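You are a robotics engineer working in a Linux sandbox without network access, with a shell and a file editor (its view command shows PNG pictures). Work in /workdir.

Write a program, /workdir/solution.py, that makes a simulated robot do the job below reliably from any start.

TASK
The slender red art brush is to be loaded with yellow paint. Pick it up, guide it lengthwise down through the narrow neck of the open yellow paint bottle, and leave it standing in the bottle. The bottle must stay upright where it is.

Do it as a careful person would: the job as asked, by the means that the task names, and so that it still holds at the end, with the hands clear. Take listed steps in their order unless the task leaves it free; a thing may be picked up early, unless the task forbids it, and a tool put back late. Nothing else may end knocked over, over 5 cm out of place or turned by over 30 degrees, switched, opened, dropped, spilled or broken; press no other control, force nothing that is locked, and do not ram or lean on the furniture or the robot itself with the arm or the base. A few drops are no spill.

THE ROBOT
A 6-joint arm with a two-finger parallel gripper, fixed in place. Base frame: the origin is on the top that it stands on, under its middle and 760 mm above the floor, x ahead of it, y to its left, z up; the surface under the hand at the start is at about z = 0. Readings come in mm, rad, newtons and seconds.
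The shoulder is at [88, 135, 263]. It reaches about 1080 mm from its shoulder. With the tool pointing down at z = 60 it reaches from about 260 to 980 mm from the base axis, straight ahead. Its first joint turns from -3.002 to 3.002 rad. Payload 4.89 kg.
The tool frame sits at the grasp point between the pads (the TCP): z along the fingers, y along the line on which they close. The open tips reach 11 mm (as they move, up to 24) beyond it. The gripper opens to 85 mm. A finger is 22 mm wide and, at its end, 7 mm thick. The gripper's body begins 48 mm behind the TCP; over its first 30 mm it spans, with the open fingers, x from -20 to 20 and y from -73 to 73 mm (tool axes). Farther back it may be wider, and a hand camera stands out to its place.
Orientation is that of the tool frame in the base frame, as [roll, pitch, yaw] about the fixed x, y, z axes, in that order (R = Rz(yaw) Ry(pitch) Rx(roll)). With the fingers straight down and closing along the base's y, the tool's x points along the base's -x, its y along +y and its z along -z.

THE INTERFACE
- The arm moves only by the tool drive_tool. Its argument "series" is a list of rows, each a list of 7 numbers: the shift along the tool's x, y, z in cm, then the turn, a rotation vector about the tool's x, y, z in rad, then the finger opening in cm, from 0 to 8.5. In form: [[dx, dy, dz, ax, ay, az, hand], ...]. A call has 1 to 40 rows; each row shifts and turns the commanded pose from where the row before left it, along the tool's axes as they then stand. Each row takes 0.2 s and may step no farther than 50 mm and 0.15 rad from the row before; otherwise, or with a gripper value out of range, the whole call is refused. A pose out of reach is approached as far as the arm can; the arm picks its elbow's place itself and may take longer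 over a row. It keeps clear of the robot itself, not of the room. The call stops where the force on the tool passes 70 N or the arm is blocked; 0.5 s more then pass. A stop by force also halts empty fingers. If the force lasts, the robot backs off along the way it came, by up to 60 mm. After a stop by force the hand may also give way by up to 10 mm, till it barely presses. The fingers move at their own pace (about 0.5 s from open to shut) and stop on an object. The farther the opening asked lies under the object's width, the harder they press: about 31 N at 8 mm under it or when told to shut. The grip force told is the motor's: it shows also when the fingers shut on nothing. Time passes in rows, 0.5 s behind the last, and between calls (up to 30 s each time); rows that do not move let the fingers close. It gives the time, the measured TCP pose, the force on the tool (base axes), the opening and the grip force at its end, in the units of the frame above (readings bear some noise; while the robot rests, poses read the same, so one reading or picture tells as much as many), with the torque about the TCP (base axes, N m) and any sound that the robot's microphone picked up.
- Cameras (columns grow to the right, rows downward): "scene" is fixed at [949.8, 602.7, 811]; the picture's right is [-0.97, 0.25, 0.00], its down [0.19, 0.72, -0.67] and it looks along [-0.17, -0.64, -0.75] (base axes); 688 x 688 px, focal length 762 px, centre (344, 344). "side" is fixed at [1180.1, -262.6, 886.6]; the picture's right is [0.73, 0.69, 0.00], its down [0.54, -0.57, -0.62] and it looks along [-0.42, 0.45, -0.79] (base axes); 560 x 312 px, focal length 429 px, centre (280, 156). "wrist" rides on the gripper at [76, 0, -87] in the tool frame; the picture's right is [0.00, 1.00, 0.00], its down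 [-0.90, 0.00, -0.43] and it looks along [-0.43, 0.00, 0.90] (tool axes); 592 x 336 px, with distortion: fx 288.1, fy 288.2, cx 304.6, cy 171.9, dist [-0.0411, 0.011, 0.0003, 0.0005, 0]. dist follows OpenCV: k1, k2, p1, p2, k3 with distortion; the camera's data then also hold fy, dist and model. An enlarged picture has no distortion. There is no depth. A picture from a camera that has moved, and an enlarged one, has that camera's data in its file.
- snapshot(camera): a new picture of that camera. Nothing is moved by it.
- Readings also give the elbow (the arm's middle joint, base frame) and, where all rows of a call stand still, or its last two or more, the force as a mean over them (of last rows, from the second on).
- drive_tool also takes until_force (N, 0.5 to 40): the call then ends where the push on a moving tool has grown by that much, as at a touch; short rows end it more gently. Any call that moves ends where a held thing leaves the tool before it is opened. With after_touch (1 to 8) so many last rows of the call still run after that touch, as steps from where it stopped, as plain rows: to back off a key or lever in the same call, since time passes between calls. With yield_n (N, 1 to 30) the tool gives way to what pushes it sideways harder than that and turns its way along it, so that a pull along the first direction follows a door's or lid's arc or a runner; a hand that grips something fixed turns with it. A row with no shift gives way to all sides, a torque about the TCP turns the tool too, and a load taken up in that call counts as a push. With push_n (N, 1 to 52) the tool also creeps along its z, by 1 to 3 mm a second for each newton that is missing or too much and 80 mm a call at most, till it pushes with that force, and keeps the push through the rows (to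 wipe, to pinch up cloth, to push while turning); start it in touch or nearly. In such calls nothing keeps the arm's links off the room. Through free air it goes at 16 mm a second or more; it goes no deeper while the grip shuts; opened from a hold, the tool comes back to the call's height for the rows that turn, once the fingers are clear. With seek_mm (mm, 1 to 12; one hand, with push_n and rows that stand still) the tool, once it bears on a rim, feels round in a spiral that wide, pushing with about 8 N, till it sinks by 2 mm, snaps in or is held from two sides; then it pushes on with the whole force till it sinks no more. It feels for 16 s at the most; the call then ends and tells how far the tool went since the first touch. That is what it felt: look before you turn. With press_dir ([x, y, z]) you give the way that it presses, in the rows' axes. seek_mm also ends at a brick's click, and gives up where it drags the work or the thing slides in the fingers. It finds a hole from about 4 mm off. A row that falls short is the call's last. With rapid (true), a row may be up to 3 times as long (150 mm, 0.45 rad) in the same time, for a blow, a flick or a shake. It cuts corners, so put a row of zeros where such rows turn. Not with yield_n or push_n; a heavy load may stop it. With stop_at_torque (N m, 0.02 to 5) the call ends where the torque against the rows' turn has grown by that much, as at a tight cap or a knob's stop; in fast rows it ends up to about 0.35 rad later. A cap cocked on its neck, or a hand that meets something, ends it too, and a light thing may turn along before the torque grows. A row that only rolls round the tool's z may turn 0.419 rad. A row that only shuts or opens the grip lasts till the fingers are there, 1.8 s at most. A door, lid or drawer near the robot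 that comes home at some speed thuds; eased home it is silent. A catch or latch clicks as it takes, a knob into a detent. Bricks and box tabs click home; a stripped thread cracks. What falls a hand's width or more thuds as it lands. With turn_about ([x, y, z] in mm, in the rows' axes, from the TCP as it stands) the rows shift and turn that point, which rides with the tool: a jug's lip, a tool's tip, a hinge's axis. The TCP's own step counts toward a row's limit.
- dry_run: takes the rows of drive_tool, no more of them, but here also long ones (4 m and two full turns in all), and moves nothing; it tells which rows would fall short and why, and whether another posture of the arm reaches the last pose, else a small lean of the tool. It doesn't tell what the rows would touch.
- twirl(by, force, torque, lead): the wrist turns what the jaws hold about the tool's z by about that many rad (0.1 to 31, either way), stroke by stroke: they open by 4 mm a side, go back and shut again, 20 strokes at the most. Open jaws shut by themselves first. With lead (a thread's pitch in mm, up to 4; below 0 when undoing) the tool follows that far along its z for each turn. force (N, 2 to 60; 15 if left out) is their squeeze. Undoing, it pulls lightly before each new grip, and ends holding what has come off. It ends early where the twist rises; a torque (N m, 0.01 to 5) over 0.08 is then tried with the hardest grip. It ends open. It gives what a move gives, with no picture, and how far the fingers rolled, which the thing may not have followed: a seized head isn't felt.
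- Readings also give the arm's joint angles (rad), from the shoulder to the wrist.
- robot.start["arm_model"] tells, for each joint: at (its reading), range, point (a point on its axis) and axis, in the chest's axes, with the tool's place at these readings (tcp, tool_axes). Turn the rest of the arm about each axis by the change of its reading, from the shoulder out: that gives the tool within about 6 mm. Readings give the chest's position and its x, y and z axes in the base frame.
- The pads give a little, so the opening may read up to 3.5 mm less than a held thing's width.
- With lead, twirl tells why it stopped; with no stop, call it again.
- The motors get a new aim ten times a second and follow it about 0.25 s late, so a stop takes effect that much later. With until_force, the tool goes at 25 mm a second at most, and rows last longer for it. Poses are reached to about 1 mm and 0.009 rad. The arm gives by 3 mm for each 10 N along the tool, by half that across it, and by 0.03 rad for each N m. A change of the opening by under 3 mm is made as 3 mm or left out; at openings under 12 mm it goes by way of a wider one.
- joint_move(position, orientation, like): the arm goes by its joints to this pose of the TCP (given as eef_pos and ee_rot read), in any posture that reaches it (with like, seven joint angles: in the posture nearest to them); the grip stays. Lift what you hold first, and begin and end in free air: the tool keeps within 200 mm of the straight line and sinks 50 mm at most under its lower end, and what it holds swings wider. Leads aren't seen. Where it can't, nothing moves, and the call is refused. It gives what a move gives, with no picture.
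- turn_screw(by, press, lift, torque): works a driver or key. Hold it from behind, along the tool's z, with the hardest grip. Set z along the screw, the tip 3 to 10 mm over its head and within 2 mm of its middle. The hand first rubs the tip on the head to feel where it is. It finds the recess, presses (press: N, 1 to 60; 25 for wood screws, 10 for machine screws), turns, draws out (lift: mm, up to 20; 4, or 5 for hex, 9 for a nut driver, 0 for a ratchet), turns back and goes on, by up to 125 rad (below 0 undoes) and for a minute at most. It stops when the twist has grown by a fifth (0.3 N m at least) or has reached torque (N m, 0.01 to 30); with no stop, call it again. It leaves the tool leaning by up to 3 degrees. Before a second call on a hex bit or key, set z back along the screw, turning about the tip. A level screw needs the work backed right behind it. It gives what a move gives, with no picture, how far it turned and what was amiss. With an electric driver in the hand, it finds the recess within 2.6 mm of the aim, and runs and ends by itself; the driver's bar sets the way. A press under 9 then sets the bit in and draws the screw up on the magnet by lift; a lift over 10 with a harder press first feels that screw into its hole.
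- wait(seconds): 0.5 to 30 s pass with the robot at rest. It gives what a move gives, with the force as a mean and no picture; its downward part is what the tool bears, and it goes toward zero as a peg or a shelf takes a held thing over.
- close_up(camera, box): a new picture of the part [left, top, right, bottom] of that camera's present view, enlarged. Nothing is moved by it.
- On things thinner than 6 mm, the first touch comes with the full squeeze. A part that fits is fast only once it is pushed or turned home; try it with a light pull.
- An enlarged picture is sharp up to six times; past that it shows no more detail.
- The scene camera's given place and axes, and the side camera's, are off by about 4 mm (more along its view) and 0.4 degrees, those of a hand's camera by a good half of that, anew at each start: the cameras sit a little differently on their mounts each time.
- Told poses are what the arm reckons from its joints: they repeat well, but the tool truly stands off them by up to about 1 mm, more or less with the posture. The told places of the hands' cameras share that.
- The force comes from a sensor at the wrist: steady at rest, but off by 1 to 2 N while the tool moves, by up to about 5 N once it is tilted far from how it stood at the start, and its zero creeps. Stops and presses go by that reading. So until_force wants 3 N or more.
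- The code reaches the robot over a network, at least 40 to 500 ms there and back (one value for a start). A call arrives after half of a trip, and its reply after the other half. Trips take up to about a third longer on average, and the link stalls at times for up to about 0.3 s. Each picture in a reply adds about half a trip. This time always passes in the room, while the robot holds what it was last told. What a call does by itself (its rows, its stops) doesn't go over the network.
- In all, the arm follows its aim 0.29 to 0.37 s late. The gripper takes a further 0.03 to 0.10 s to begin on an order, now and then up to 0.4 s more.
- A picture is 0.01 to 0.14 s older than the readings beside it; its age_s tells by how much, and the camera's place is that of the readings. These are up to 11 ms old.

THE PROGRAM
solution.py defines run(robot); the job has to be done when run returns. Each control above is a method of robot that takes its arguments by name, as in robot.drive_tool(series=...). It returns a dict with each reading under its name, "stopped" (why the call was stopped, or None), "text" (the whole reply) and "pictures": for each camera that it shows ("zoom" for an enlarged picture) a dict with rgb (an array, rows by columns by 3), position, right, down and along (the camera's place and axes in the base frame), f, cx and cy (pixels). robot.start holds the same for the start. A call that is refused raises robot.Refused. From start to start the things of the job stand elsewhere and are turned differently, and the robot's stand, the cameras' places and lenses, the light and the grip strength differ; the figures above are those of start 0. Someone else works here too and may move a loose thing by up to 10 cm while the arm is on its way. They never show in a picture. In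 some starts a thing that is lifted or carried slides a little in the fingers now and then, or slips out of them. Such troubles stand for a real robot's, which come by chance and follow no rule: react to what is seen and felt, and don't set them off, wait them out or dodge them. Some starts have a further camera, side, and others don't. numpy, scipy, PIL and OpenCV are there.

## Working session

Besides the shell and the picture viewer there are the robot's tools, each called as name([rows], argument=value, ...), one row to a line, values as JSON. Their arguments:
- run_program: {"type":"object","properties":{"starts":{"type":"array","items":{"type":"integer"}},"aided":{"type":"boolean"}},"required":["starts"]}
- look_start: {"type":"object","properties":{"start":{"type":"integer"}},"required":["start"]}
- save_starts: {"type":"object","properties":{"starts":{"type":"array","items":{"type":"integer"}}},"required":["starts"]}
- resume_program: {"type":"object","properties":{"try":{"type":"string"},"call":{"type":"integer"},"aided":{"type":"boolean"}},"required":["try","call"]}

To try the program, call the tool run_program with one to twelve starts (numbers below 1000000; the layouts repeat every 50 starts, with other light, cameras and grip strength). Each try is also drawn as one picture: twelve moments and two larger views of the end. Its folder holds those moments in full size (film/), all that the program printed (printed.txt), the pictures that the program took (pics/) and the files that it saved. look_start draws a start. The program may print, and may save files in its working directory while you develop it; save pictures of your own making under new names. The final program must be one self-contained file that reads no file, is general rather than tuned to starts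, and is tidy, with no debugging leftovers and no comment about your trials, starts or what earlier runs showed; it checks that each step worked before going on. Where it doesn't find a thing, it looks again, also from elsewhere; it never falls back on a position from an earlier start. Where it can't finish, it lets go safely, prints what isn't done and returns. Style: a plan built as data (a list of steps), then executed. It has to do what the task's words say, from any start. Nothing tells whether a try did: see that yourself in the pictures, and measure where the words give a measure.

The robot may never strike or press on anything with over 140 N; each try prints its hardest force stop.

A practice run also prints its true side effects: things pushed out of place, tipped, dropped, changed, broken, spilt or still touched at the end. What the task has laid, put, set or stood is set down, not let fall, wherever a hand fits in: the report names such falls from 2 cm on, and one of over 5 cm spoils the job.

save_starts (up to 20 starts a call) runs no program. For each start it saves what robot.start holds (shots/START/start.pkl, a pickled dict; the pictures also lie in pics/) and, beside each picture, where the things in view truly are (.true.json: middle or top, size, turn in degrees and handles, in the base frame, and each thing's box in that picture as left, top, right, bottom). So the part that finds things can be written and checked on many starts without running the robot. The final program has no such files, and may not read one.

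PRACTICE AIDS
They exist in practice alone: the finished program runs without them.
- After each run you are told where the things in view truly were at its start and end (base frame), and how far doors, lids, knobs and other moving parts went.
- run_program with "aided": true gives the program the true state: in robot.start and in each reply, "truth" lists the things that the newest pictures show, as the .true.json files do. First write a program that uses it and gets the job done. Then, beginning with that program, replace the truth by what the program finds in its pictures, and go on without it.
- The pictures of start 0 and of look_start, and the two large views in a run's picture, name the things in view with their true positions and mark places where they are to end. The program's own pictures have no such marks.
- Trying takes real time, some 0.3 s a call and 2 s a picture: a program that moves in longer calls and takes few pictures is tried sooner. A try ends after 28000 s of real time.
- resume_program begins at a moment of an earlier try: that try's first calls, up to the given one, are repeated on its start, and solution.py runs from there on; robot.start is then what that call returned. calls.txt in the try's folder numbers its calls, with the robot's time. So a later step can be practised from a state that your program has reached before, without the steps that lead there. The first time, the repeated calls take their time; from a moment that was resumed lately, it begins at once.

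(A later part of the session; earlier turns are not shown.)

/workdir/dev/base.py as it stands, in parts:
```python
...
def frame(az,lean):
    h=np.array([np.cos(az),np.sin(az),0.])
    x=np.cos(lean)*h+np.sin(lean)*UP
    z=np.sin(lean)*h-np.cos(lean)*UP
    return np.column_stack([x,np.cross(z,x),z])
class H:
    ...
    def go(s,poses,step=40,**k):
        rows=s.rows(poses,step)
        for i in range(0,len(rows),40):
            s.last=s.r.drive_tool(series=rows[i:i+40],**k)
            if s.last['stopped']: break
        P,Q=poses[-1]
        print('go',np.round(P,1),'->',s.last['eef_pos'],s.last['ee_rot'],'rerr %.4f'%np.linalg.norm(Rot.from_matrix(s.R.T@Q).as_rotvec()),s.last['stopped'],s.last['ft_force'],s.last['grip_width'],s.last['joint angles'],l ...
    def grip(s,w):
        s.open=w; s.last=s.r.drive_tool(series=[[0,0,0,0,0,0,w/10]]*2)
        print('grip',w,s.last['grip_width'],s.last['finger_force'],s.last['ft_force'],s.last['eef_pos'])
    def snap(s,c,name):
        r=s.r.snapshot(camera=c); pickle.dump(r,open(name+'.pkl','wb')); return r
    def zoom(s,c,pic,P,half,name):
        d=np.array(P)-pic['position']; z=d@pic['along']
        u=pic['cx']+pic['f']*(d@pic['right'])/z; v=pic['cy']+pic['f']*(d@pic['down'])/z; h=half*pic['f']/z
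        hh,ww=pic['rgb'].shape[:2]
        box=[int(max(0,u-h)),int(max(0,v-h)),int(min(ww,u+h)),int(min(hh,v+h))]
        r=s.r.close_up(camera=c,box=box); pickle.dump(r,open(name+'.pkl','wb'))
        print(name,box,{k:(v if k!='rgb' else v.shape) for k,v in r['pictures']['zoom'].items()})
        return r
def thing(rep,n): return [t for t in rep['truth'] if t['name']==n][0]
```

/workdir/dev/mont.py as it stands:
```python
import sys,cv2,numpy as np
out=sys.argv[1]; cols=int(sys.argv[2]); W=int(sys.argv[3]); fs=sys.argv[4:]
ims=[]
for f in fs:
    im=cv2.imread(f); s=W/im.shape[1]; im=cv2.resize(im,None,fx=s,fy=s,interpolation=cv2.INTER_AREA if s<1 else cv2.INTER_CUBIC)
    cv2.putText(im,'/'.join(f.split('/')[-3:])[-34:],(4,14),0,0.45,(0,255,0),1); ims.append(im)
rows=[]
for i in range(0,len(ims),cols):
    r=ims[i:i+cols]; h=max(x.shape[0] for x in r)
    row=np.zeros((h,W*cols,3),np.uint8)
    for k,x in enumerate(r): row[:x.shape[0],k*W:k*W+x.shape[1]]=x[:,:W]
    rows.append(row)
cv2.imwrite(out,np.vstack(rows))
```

View /workdir/pics/a.png

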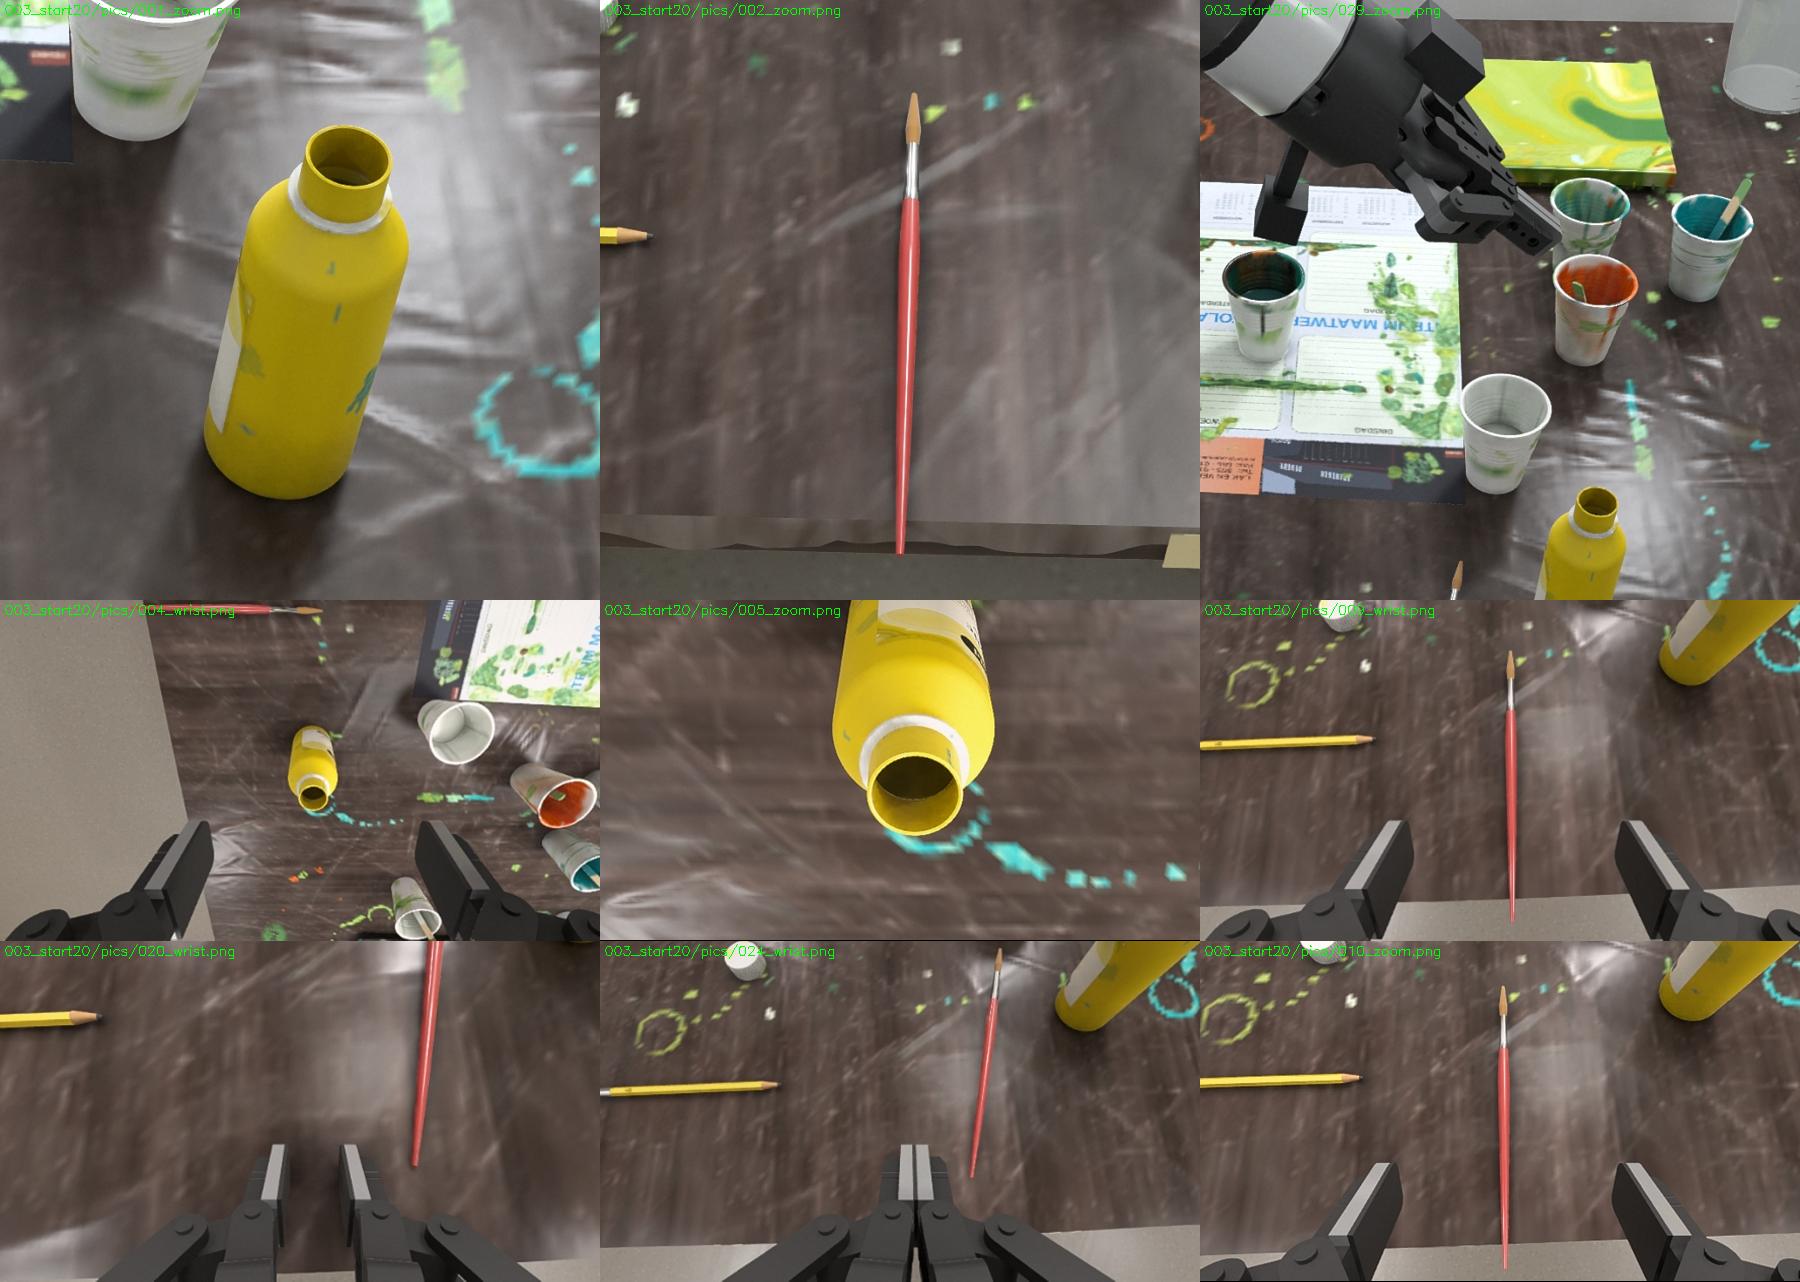

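```bash
cd /workdir; cat > dev/meas.py <<'E'
import pickle,numpy as np,cv2
def proj(p,P):
    d=np.asarray(P,float)-p['position']; z=d@p['along']; x=d@p['right']/z; y=d@p['down']/z
    return np.stack([p['cx']+p['f']*x,p['cy']+p['f']*y],-1)
D='runs/003_start20/'
out=[]
for n in ['sc_brush','wz_brush']:
    p=pickle.load(open(D+n+'.pkl','rb'))['pictures']['zoom']
    yaw=np.radians(88); d=np.array([np.cos(yaw),np.sin(yaw),0]); nn=np.array([-d[1],d[0],0])
    s=np.arange(-130,130,1/6); t=np.arange(-20,20,1/6)
    P=np.array([737,-33,4.5])+s[None,:,None]*d+t[:,None,None]*nn
    uv=proj(p,P).astype(np.float32)
    im=cv2.remap(p['rgb'],uv[...,0],uv[...,1],cv2.INTER_CUBIC)
    f=im.astype(float); red=(f[...,0]-f[...,1])/(f[...,0]+f[...,1]+20)
    for ss in range(-120,125,8):
        c=red[:,int((ss+130)*6)]; m=np.where(c>0.17)[0]
        if len(m): print(ss,'w %.1f c %.1f'%((m[-1]-m[0]+1)/6,t[m].mean()),im[m[len(m)//4],int((ss+130)*6)],end=' | ')
    print()
    im=im[:,:,::-1].copy()
    for ss in range(-120,125,10): cv2.line(im,(int((ss+130)*6),0),(int((ss+130)*6),15),(0,255,0),1); cv2.putText(im,str(ss),(int((ss+130)*6)-12,28),0,0.4,(0,255,0))
    out.append(im)
# bottle, on the upright plane facing the camera
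p=pickle.load(open(D+'sc_bottle.pkl','rb'))['pictures']['zoom']
O=np.array([903,68,0.]); v=O-p['position']; v[2]=0; v/=np.linalg.norm(v); r=np.array([v[1],-v[0],0])
s=np.arange(-50,210,1/6); t=np.arange(-40,40,1/6)
P=O+s[None,:,None]*np.array([0,0,1.])+t[:,None,None]*r
uv=proj(p,P).astype(np.float32); im=cv2.remap(p['rgb'],uv[...,0],uv[...,1],cv2.INTER_CUBIC)[:,:,::-1].copy()
for ss in range(-40,200,10): cv2.line(im,(int((ss+50)*6),0),(int((ss+50)*6),15),(0,255,0),1); cv2.putText(im,str(ss),(int((ss+50)*6)-12,28),0,0.4,(0,255,0))
out.append(im)
# mouth
for n in ['wz_bottle','sc_bottle']:
    p=pickle.load(open(D+n+'.pkl','rb'))['pictures']['zoom']
    s=np.arange(-30,30,1/8); P=np.stack(np.broadcast_arrays(903+s[None,:],68+s[:,None],153.),-1)
    uv=proj(p,P).astype(np.float32); im=cv2.remap(p['rgb'],uv[...,0],uv[...,1],cv2.INTER_CUBIC)[:,:,::-1].copy()
    for k in range(0,480,40): im[k,::4]=(0,255,0); im[::4,k]=(0,255,0)
    if n=='wz_bottle': a=im
row=np.zeros((480,1560,3),np.uint8); row[:,:480]=a; row[:,480:960]=im; out.append(row)
cv2.imwrite('pics/a.png',np.vstack(out))
E
python3 dev/meas.py
cat > dev/e2.py <<'E'
def run(robot):
    h=H(robot); st=robot.start
    b=thing(st,'art brush'); o=thing(st,'yellow paint bottle')
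    O=np.array(o['centre'])
    sc=st['pictures']['scene']; sd=st['pictures']['side']
    h.open=22
    lean=np.radians(40)
    for z in (200,60,28):
        B=np.array(b['centre']); yaw=np.radians(b['yaw']); d=np.array([np.cos(yaw),np.sin(yaw),0])
        R=frame(yaw,lean); g=B-d*(112.5-48)-d*(24*np.sin(lean)-11*np.cos(lean))
        h.go([([g[0],g[1],z],R)])
        b=thing(h.snap('wrist','w_%d'%z),'art brush'); print(b)
    h.go([([g[0],g[1],20],R)],step=1,until_force=3)
    h.go([(h.p+[0,0,0.7],R)])
    h.zoom('side',sd,h.p,50,'sc_tips')
    h.grip(0)
    h.zoom('side',sd,h.p,50,'sc_tips_shut')
    h.go([(h.p+[0,0,100],R)])
    print(thing(h.snap('wrist','w_held'),'art brush'))
    h.go([([g[0],g[1],380],R)])
    R2=frame(np.pi,np.radians(-50))
    h.go([([O[0]-80,O[1],350],R2)])
    print(thing(h.snap('wrist','w_vert'),'art brush'))
    h.zoom('scene',sc,h.p-[0,0,60],170,'sc_vert')
    h.zoom('scene',sc,h.p,50,'sc_vert2')
    h.zoom('side',sd,h.p-[0,0,60],170,'sd_vert')
    print(thing(h.snap('scene','sc_all'),'art brush'))
E
cat dev/base.py dev/e2.py > solution.py
```

```text
-112 w 4.3 c -2.9 [189  85  80] | -104 w 4.3 c -2.9 [193  80  76] | -96 w 4.7 c -2.9 [190  82  78] | -88 w 5.2 c -2.8 [189  82  77] | -80 w 5.7 c -2.7 [194  83  78] | -72 w 6.3 c -2.9 [188  76  73] | -64 w 6.8 c -2.8 [191  77  74] | -56 w 7.0 c -2.7 [197  80  76] | -48 w 7.2 c -2.6 [202  84  79] | -40 w 7.5 c -2.6 [199  80  78] | -32 w 7.7 c -2.7 [202  86  80] | -24 w 8.2 c -2.6 [201  83  77] | -16 w 8.5 c -2.6 [203  86  79] | -8 w 8.7 c -2.5 [200  83  77] | 0 w 9.2 c -2.4 [203  84  77] | 8 w 9.3 c -2.5 [201  84  76] | 16 w 9.8 c -2.4 [205  86  79] | 24 w 10.0 c -2.5 [205  86  80] | 32 w 9.5 c -2.5 [213  96  89] | 40 w 8.7 c -2.4 [213 100  98] | 48 w 8.3 c -2.4 [214 102  97] | 
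-112 w 1.0 c -3.2 [198 134 127] | -104 w 3.5 c -2.8 [225 133 127] | -96 w 6.3 c -2.7 [203 113 107] | -88 w 6.7 c -2.7 [221 119 115] | -80 w 7.2 c -2.9 [174  85  80] | -72 w 7.8 c -2.7 [184  88  83] | -64 w 8.3 c -2.6 [192  91  84] | -56 w 8.8 c -2.5 [195  91  86] | -48 w 9.0 c -2.4 [199  90  86] | -40 w 8.8 c -2.2 [213  96  91] | -32 w 9.3 c -2.4 [203  88  83] | -24 w 9.2 c -2.3 [204  88  82] | -16 w 9.5 c -2.2 [208  91  86] | -8 w 9.8 c -2.2 [207  87  82] | 0 w 10.3 c -2.1 [212  89  82] | 8 w 10.7 c -2.1 [210  87  81] | 16 w 10.8 c -2.0 [209  87  80] | 24 w 11.2 c -1.9 [209  85  78] | 32 w 10.7 c -1.8 [206  88  78] | 40 w 9.8 c -1.6 [205  92  85] | 48 w 9.3 c -1.7 [212 100  93] | 
```

run_program(starts=[33], aided=true)

```text
start 33: the program ran to its end; ended at 21 s after 20 calls; force stops 0; side effects: art brush is still touched; picture: runs/004_start33/film.png
truly, at the start (base frame, mm): art brush middle [724.0, 2.0, 5.0], turned 104.0 degrees; yellow paint bottle middle [836.0, 115.0, 77.0], turned 141.0 degrees
truly, at the end (base frame, mm): art brush middle [777.0, 115.0, 278.0], turned -17.0 degrees; yellow paint bottle middle [836.0, 115.0, 77.0], turned 141.0 degrees; white paint cup middle [865.0, 233.0, 40.0], turned 0.0 degrees; yellow paint bottle cap middle [580.0, 130.0, 9.0], turned 0.0 degrees; layered paint cup middle [672.0, 386.0, 40.0], turned 0.0 degrees; orange-tipped stir stick middle [948.0, 377.0, 54.0], turned -125.0 degrees
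> [741.5, -67.3, 25.6] [3.14, -0.698, 1.81] rerr 0.0063 None [0.9, 2.2, 0.8] 22.3 [-0.475, 0.958, 0.0, 1.3, 1.756, 1.063, 0.724] []
sc_tips [240, 258, 290, 308] {'position': array([1047.3, -234.9,  854.5]), 'right': array([0.5527, 0.8334, 0.    ]), 'down': array([ 0.6451, -0.4278, -0.6331]), 'along': array([-0.5276,  0.3499, -0.774 ]), 'f': 2674.5, 'cx': 373.6, 'cy': -636.5, 'age_s': 0.097, 'rgb': (312, 560, 3)}
grip 0 5.0 42.7 [0.9, 1.7, 0.0] [741.4, -67.4, 26.5]
sc_tips_shut [240, 258, 290, 307] {'position': array([1047.3, -234.9,  854.5]), 'right': array([0.5527, 0.8334, 0.    ]), 'down': array([ 0.6451, -0.4278, -0.6331]), 'along': array([-0.5276,  0.3499, -0.774 ]), 'f': 2729.1, 'cx': 375.5, 'cy': -649.5, 'age_s': 0.095, 'rgb': (312, 560, 3)}
go [741.4 -67.4 126.5] -> [741.2, -67.0, 126.5] [3.14, -0.696, 1.812] rerr 0.0048 None [0.9, 2.0, -1.4] 5.0 [-0.475, 0.817, 0.0, 1.271, 1.587, 1.065, 0.724] []
{'name': 'art brush', 'centre': [724.0, 2.0, 105.0], 'size': [225.0, 9.0, 10.0], 'yaw': 104.0, 'tilt': 1, 'foot_top_z': [100.0, 110.0]}
go [741.3 -67.4 380. ] -> [741.5, -67.6, 379.2] [-3.138, -0.7, 1.813] rerr 0.0033 None [0.5, 2.0, -0.6] 5.0 [-0.473, 0.661, 0.0, 0.871, 1.025, 1.066, 0.719] []
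go [756. 115. 350.] -> [755.0, 115.6, 350.8] [3.141, 0.876, -3.138] rerr 0.0053 None [-0.2, -2.4, 0.8] 5.0 [-0.037, 0.309, 0.0, 1.916, 3.103, 1.539, -0.026] []
{'name': 'art brush', 'centre': [777.0, 115.0, 278.0], 'size': [225.0, 9.0, 10.0], 'yaw': -18.0, 'tilt': 91, 'foot_top_z': [166.0, 391.0]}
sc_vert [117, 257, 515, 655] {'position': array([905.8, 419.5, 854.5]), 'right': array([-0.8626,  0.5058,  0.    ]), 'down': array([ 0.391 ,  0.6667, -0.6345]), 'along': array([-0.321 , -0.5474, -0.7729]), 'f': 1315.3, 'cx': 392.4, 'cy': 150.4, 'age_s': 0.104, 'rgb': (688, 688, 3)}
sc_vert2 [251, 354, 377, 480] {'position': array([905.8, 419.5, 854.5]), 'right': array([-0.8626,  0.5058,  0.    ]), 'down': array([ 0.391 ,  0.6667, -0.6345]), 'along': array([-0.321 , -0.5474, -0.7729]), 'f': 4154.8, 'cx': 507.8, 'cy': -54.6, 'age_s': 0.103, 'rgb': (688, 688, 3)}
sd_vert [256, 64, 460, 269] {'position': array([1047.3, -234.9,  854.5]), 'right': array([0.5527, 0.8334, 0.    ]), 'down': array([ 0.6451, -0.4278, -0.6331]), 'along': array([-0.5276,  0.3499, -0.774 ]), 'f': 652.3, 'cx': 161.3, 'cy': 140.0, 'age_s': 0.106, 'rgb': (312, 560, 3)}
{'name': 'art brush', 'centre': [777.0, 115.0, 278.0], 'size': [225.0, 9.0, 10.0], 'yaw': -17.0, 'tilt': 91, 'foot_top_z': [166.0, 391.0]}
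```

View /workdir/pics/a.png

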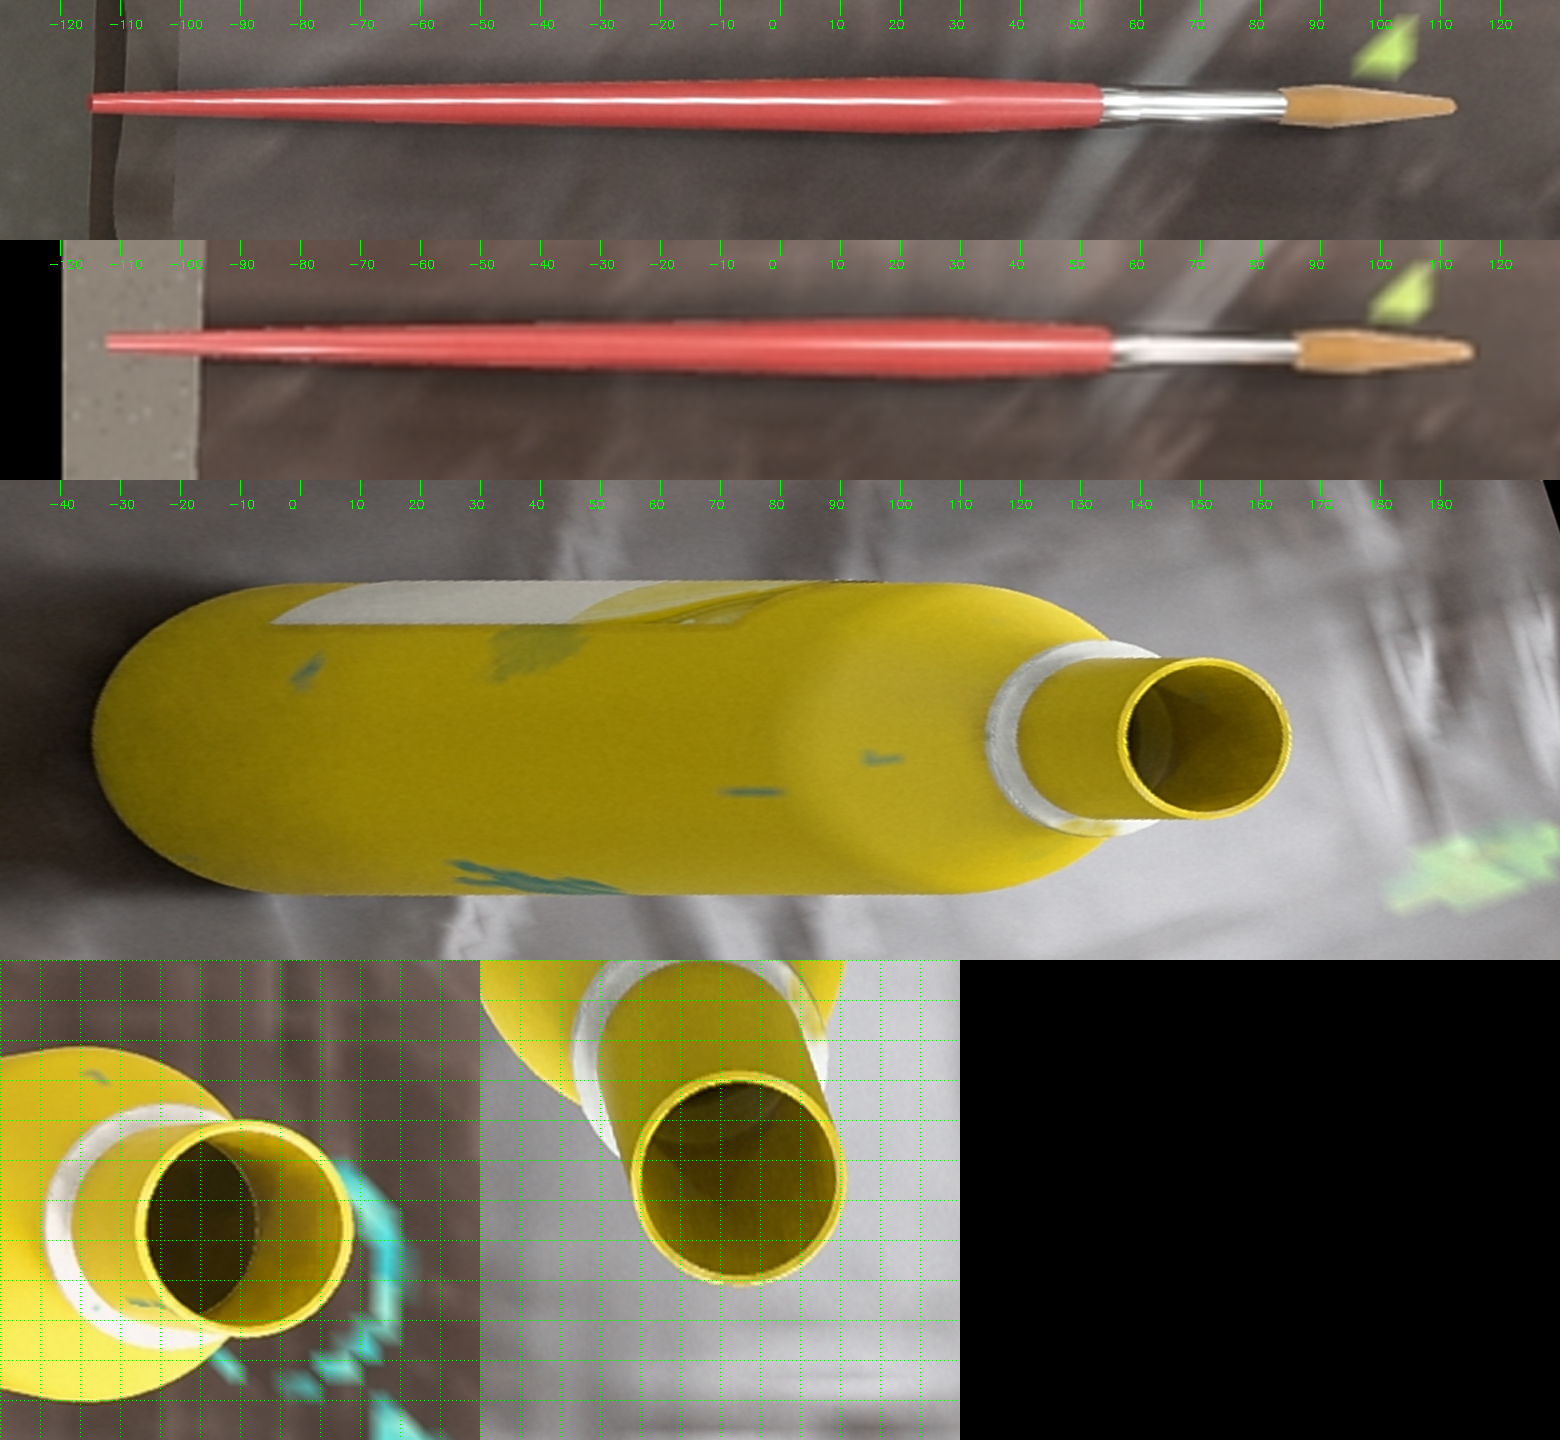

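```bash
cd /workdir; P=runs/004_start33/pics; ls $P | grep png | tr '\n' ' '; head -12 runs/004_start33/printed.txt | cut -c1-200; python3 dev/mont.py pics/a.png 3 600 $(ls $P/*zoom.png | sed -n '3,4p') $(ls $P/*scene.png | tail -1) $(ls $P/*wrist.png | sed -n '3,6p') $(ls $P/*zoom.png | sed -n '2p;5p')
```

```text
000_scene.png 000_side.png 000_wrist.png 002_wrist.png 004_wrist.png 007_wrist.png 010_zoom.png 013_zoom.png 015_wrist.png 019_wrist.png 020_zoom.png 021_zoom.png 022_zoom.png 023_scene.png go [741.3 -67.4 200. ] -> [741.0, -67.9, 200.4] [-3.137, -0.7, 1.806] rerr 0.0074 None [0.7, 0.6, -0.6] 22.3 [-0.475, 0.742, 0.0, 1.203, 1.436, 1.065, 0.724] []
{'name': 'art brush', 'centre': [724.0, 2.0, 5.0], 'size': [225.0, 9.0, 10.0], 'yaw': 104.0, 'tilt': 0, 'foot_top_z': [0.0, 10.0]}
go [741.3 -67.4  60. ] -> [742.0, -68.0, 59.8] [3.14, -0.7, 1.821] rerr 0.0053 None [0.3, 1.6, -0.2] 22.3 [-0.475, 0.911, 0.0, 1.286, 1.689, 1.066, 0.714] []
{'name': 'art brush', 'centre': [724.0, 2.0, 5.0], 'size': [225.0, 9.0, 10.0], 'yaw': 104.0, 'tilt': 0, 'foot_top_z': [0.0, 10.0]}
go [741.3 -67.4  28. ] -> [741.5, -67.7, 28.0] [3.14, -0.698, 1.82] rerr 0.0040 None [0.6, 1.7, -0.3] 22.3 [-0.473, 0.956, 0.0, 1.293, 1.744, 1.066, 0.716] []
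{'name': 'art brush', 'centre': [724.0, 2.0, 5.0], 'size': [225.0, 9.0, 10.0], 'yaw': 104.0, 'tilt': 0, 'foot_top_z': [0.0, 10.0]}
go [741.3 -67.4  20. ] -> [741.6, -67.3, 25.6] [3.14, -0.698, 1.82] rerr 0.0040 stopped in row 5: the force on the tool changed by as much as was asked; the commanded pose now lies on the row's line, 
go [741.6 -67.3  26.3] -> [741.5, -67.3, 25.6] [3.14, -0.698, 1.81] rerr 0.0063 None [0.9, 2.2, 0.8] 22.3 [-0.475, 0.958, 0.0, 1.3, 1.756, 1.063, 0.724] []
sc_tips [240, 258, 290, 308] {'position': array([1047.3, -234.9,  854.5]), 'right': array([0.5527, 0.8334, 0.    ]), 'down': array([ 0.6451, -0.4278, -0.6331]), 'along': array([-0.5276,  0.3499, -0.77
grip 0 5.0 42.7 [0.9, 1.7, 0.0] [741.4, -67.4, 26.5]
sc_tips_shut [240, 258, 290, 307] {'position': array([1047.3, -234.9,  854.5]), 'right': array([0.5527, 0.8334, 0.    ]), 'down': array([ 0.6451, -0.4278, -0.6331]), 'along': array([-0.5276,  0.3499, 
go [741.4 -67.4 126.5] -> [741.2, -67.0, 126.5] [3.14, -0.696, 1.812] rerr 0.0048 None [0.9, 2.0, -1.4] 5.0 [-0.475, 0.817, 0.0, 1.271, 1.587, 1.065, 0.724] []
```

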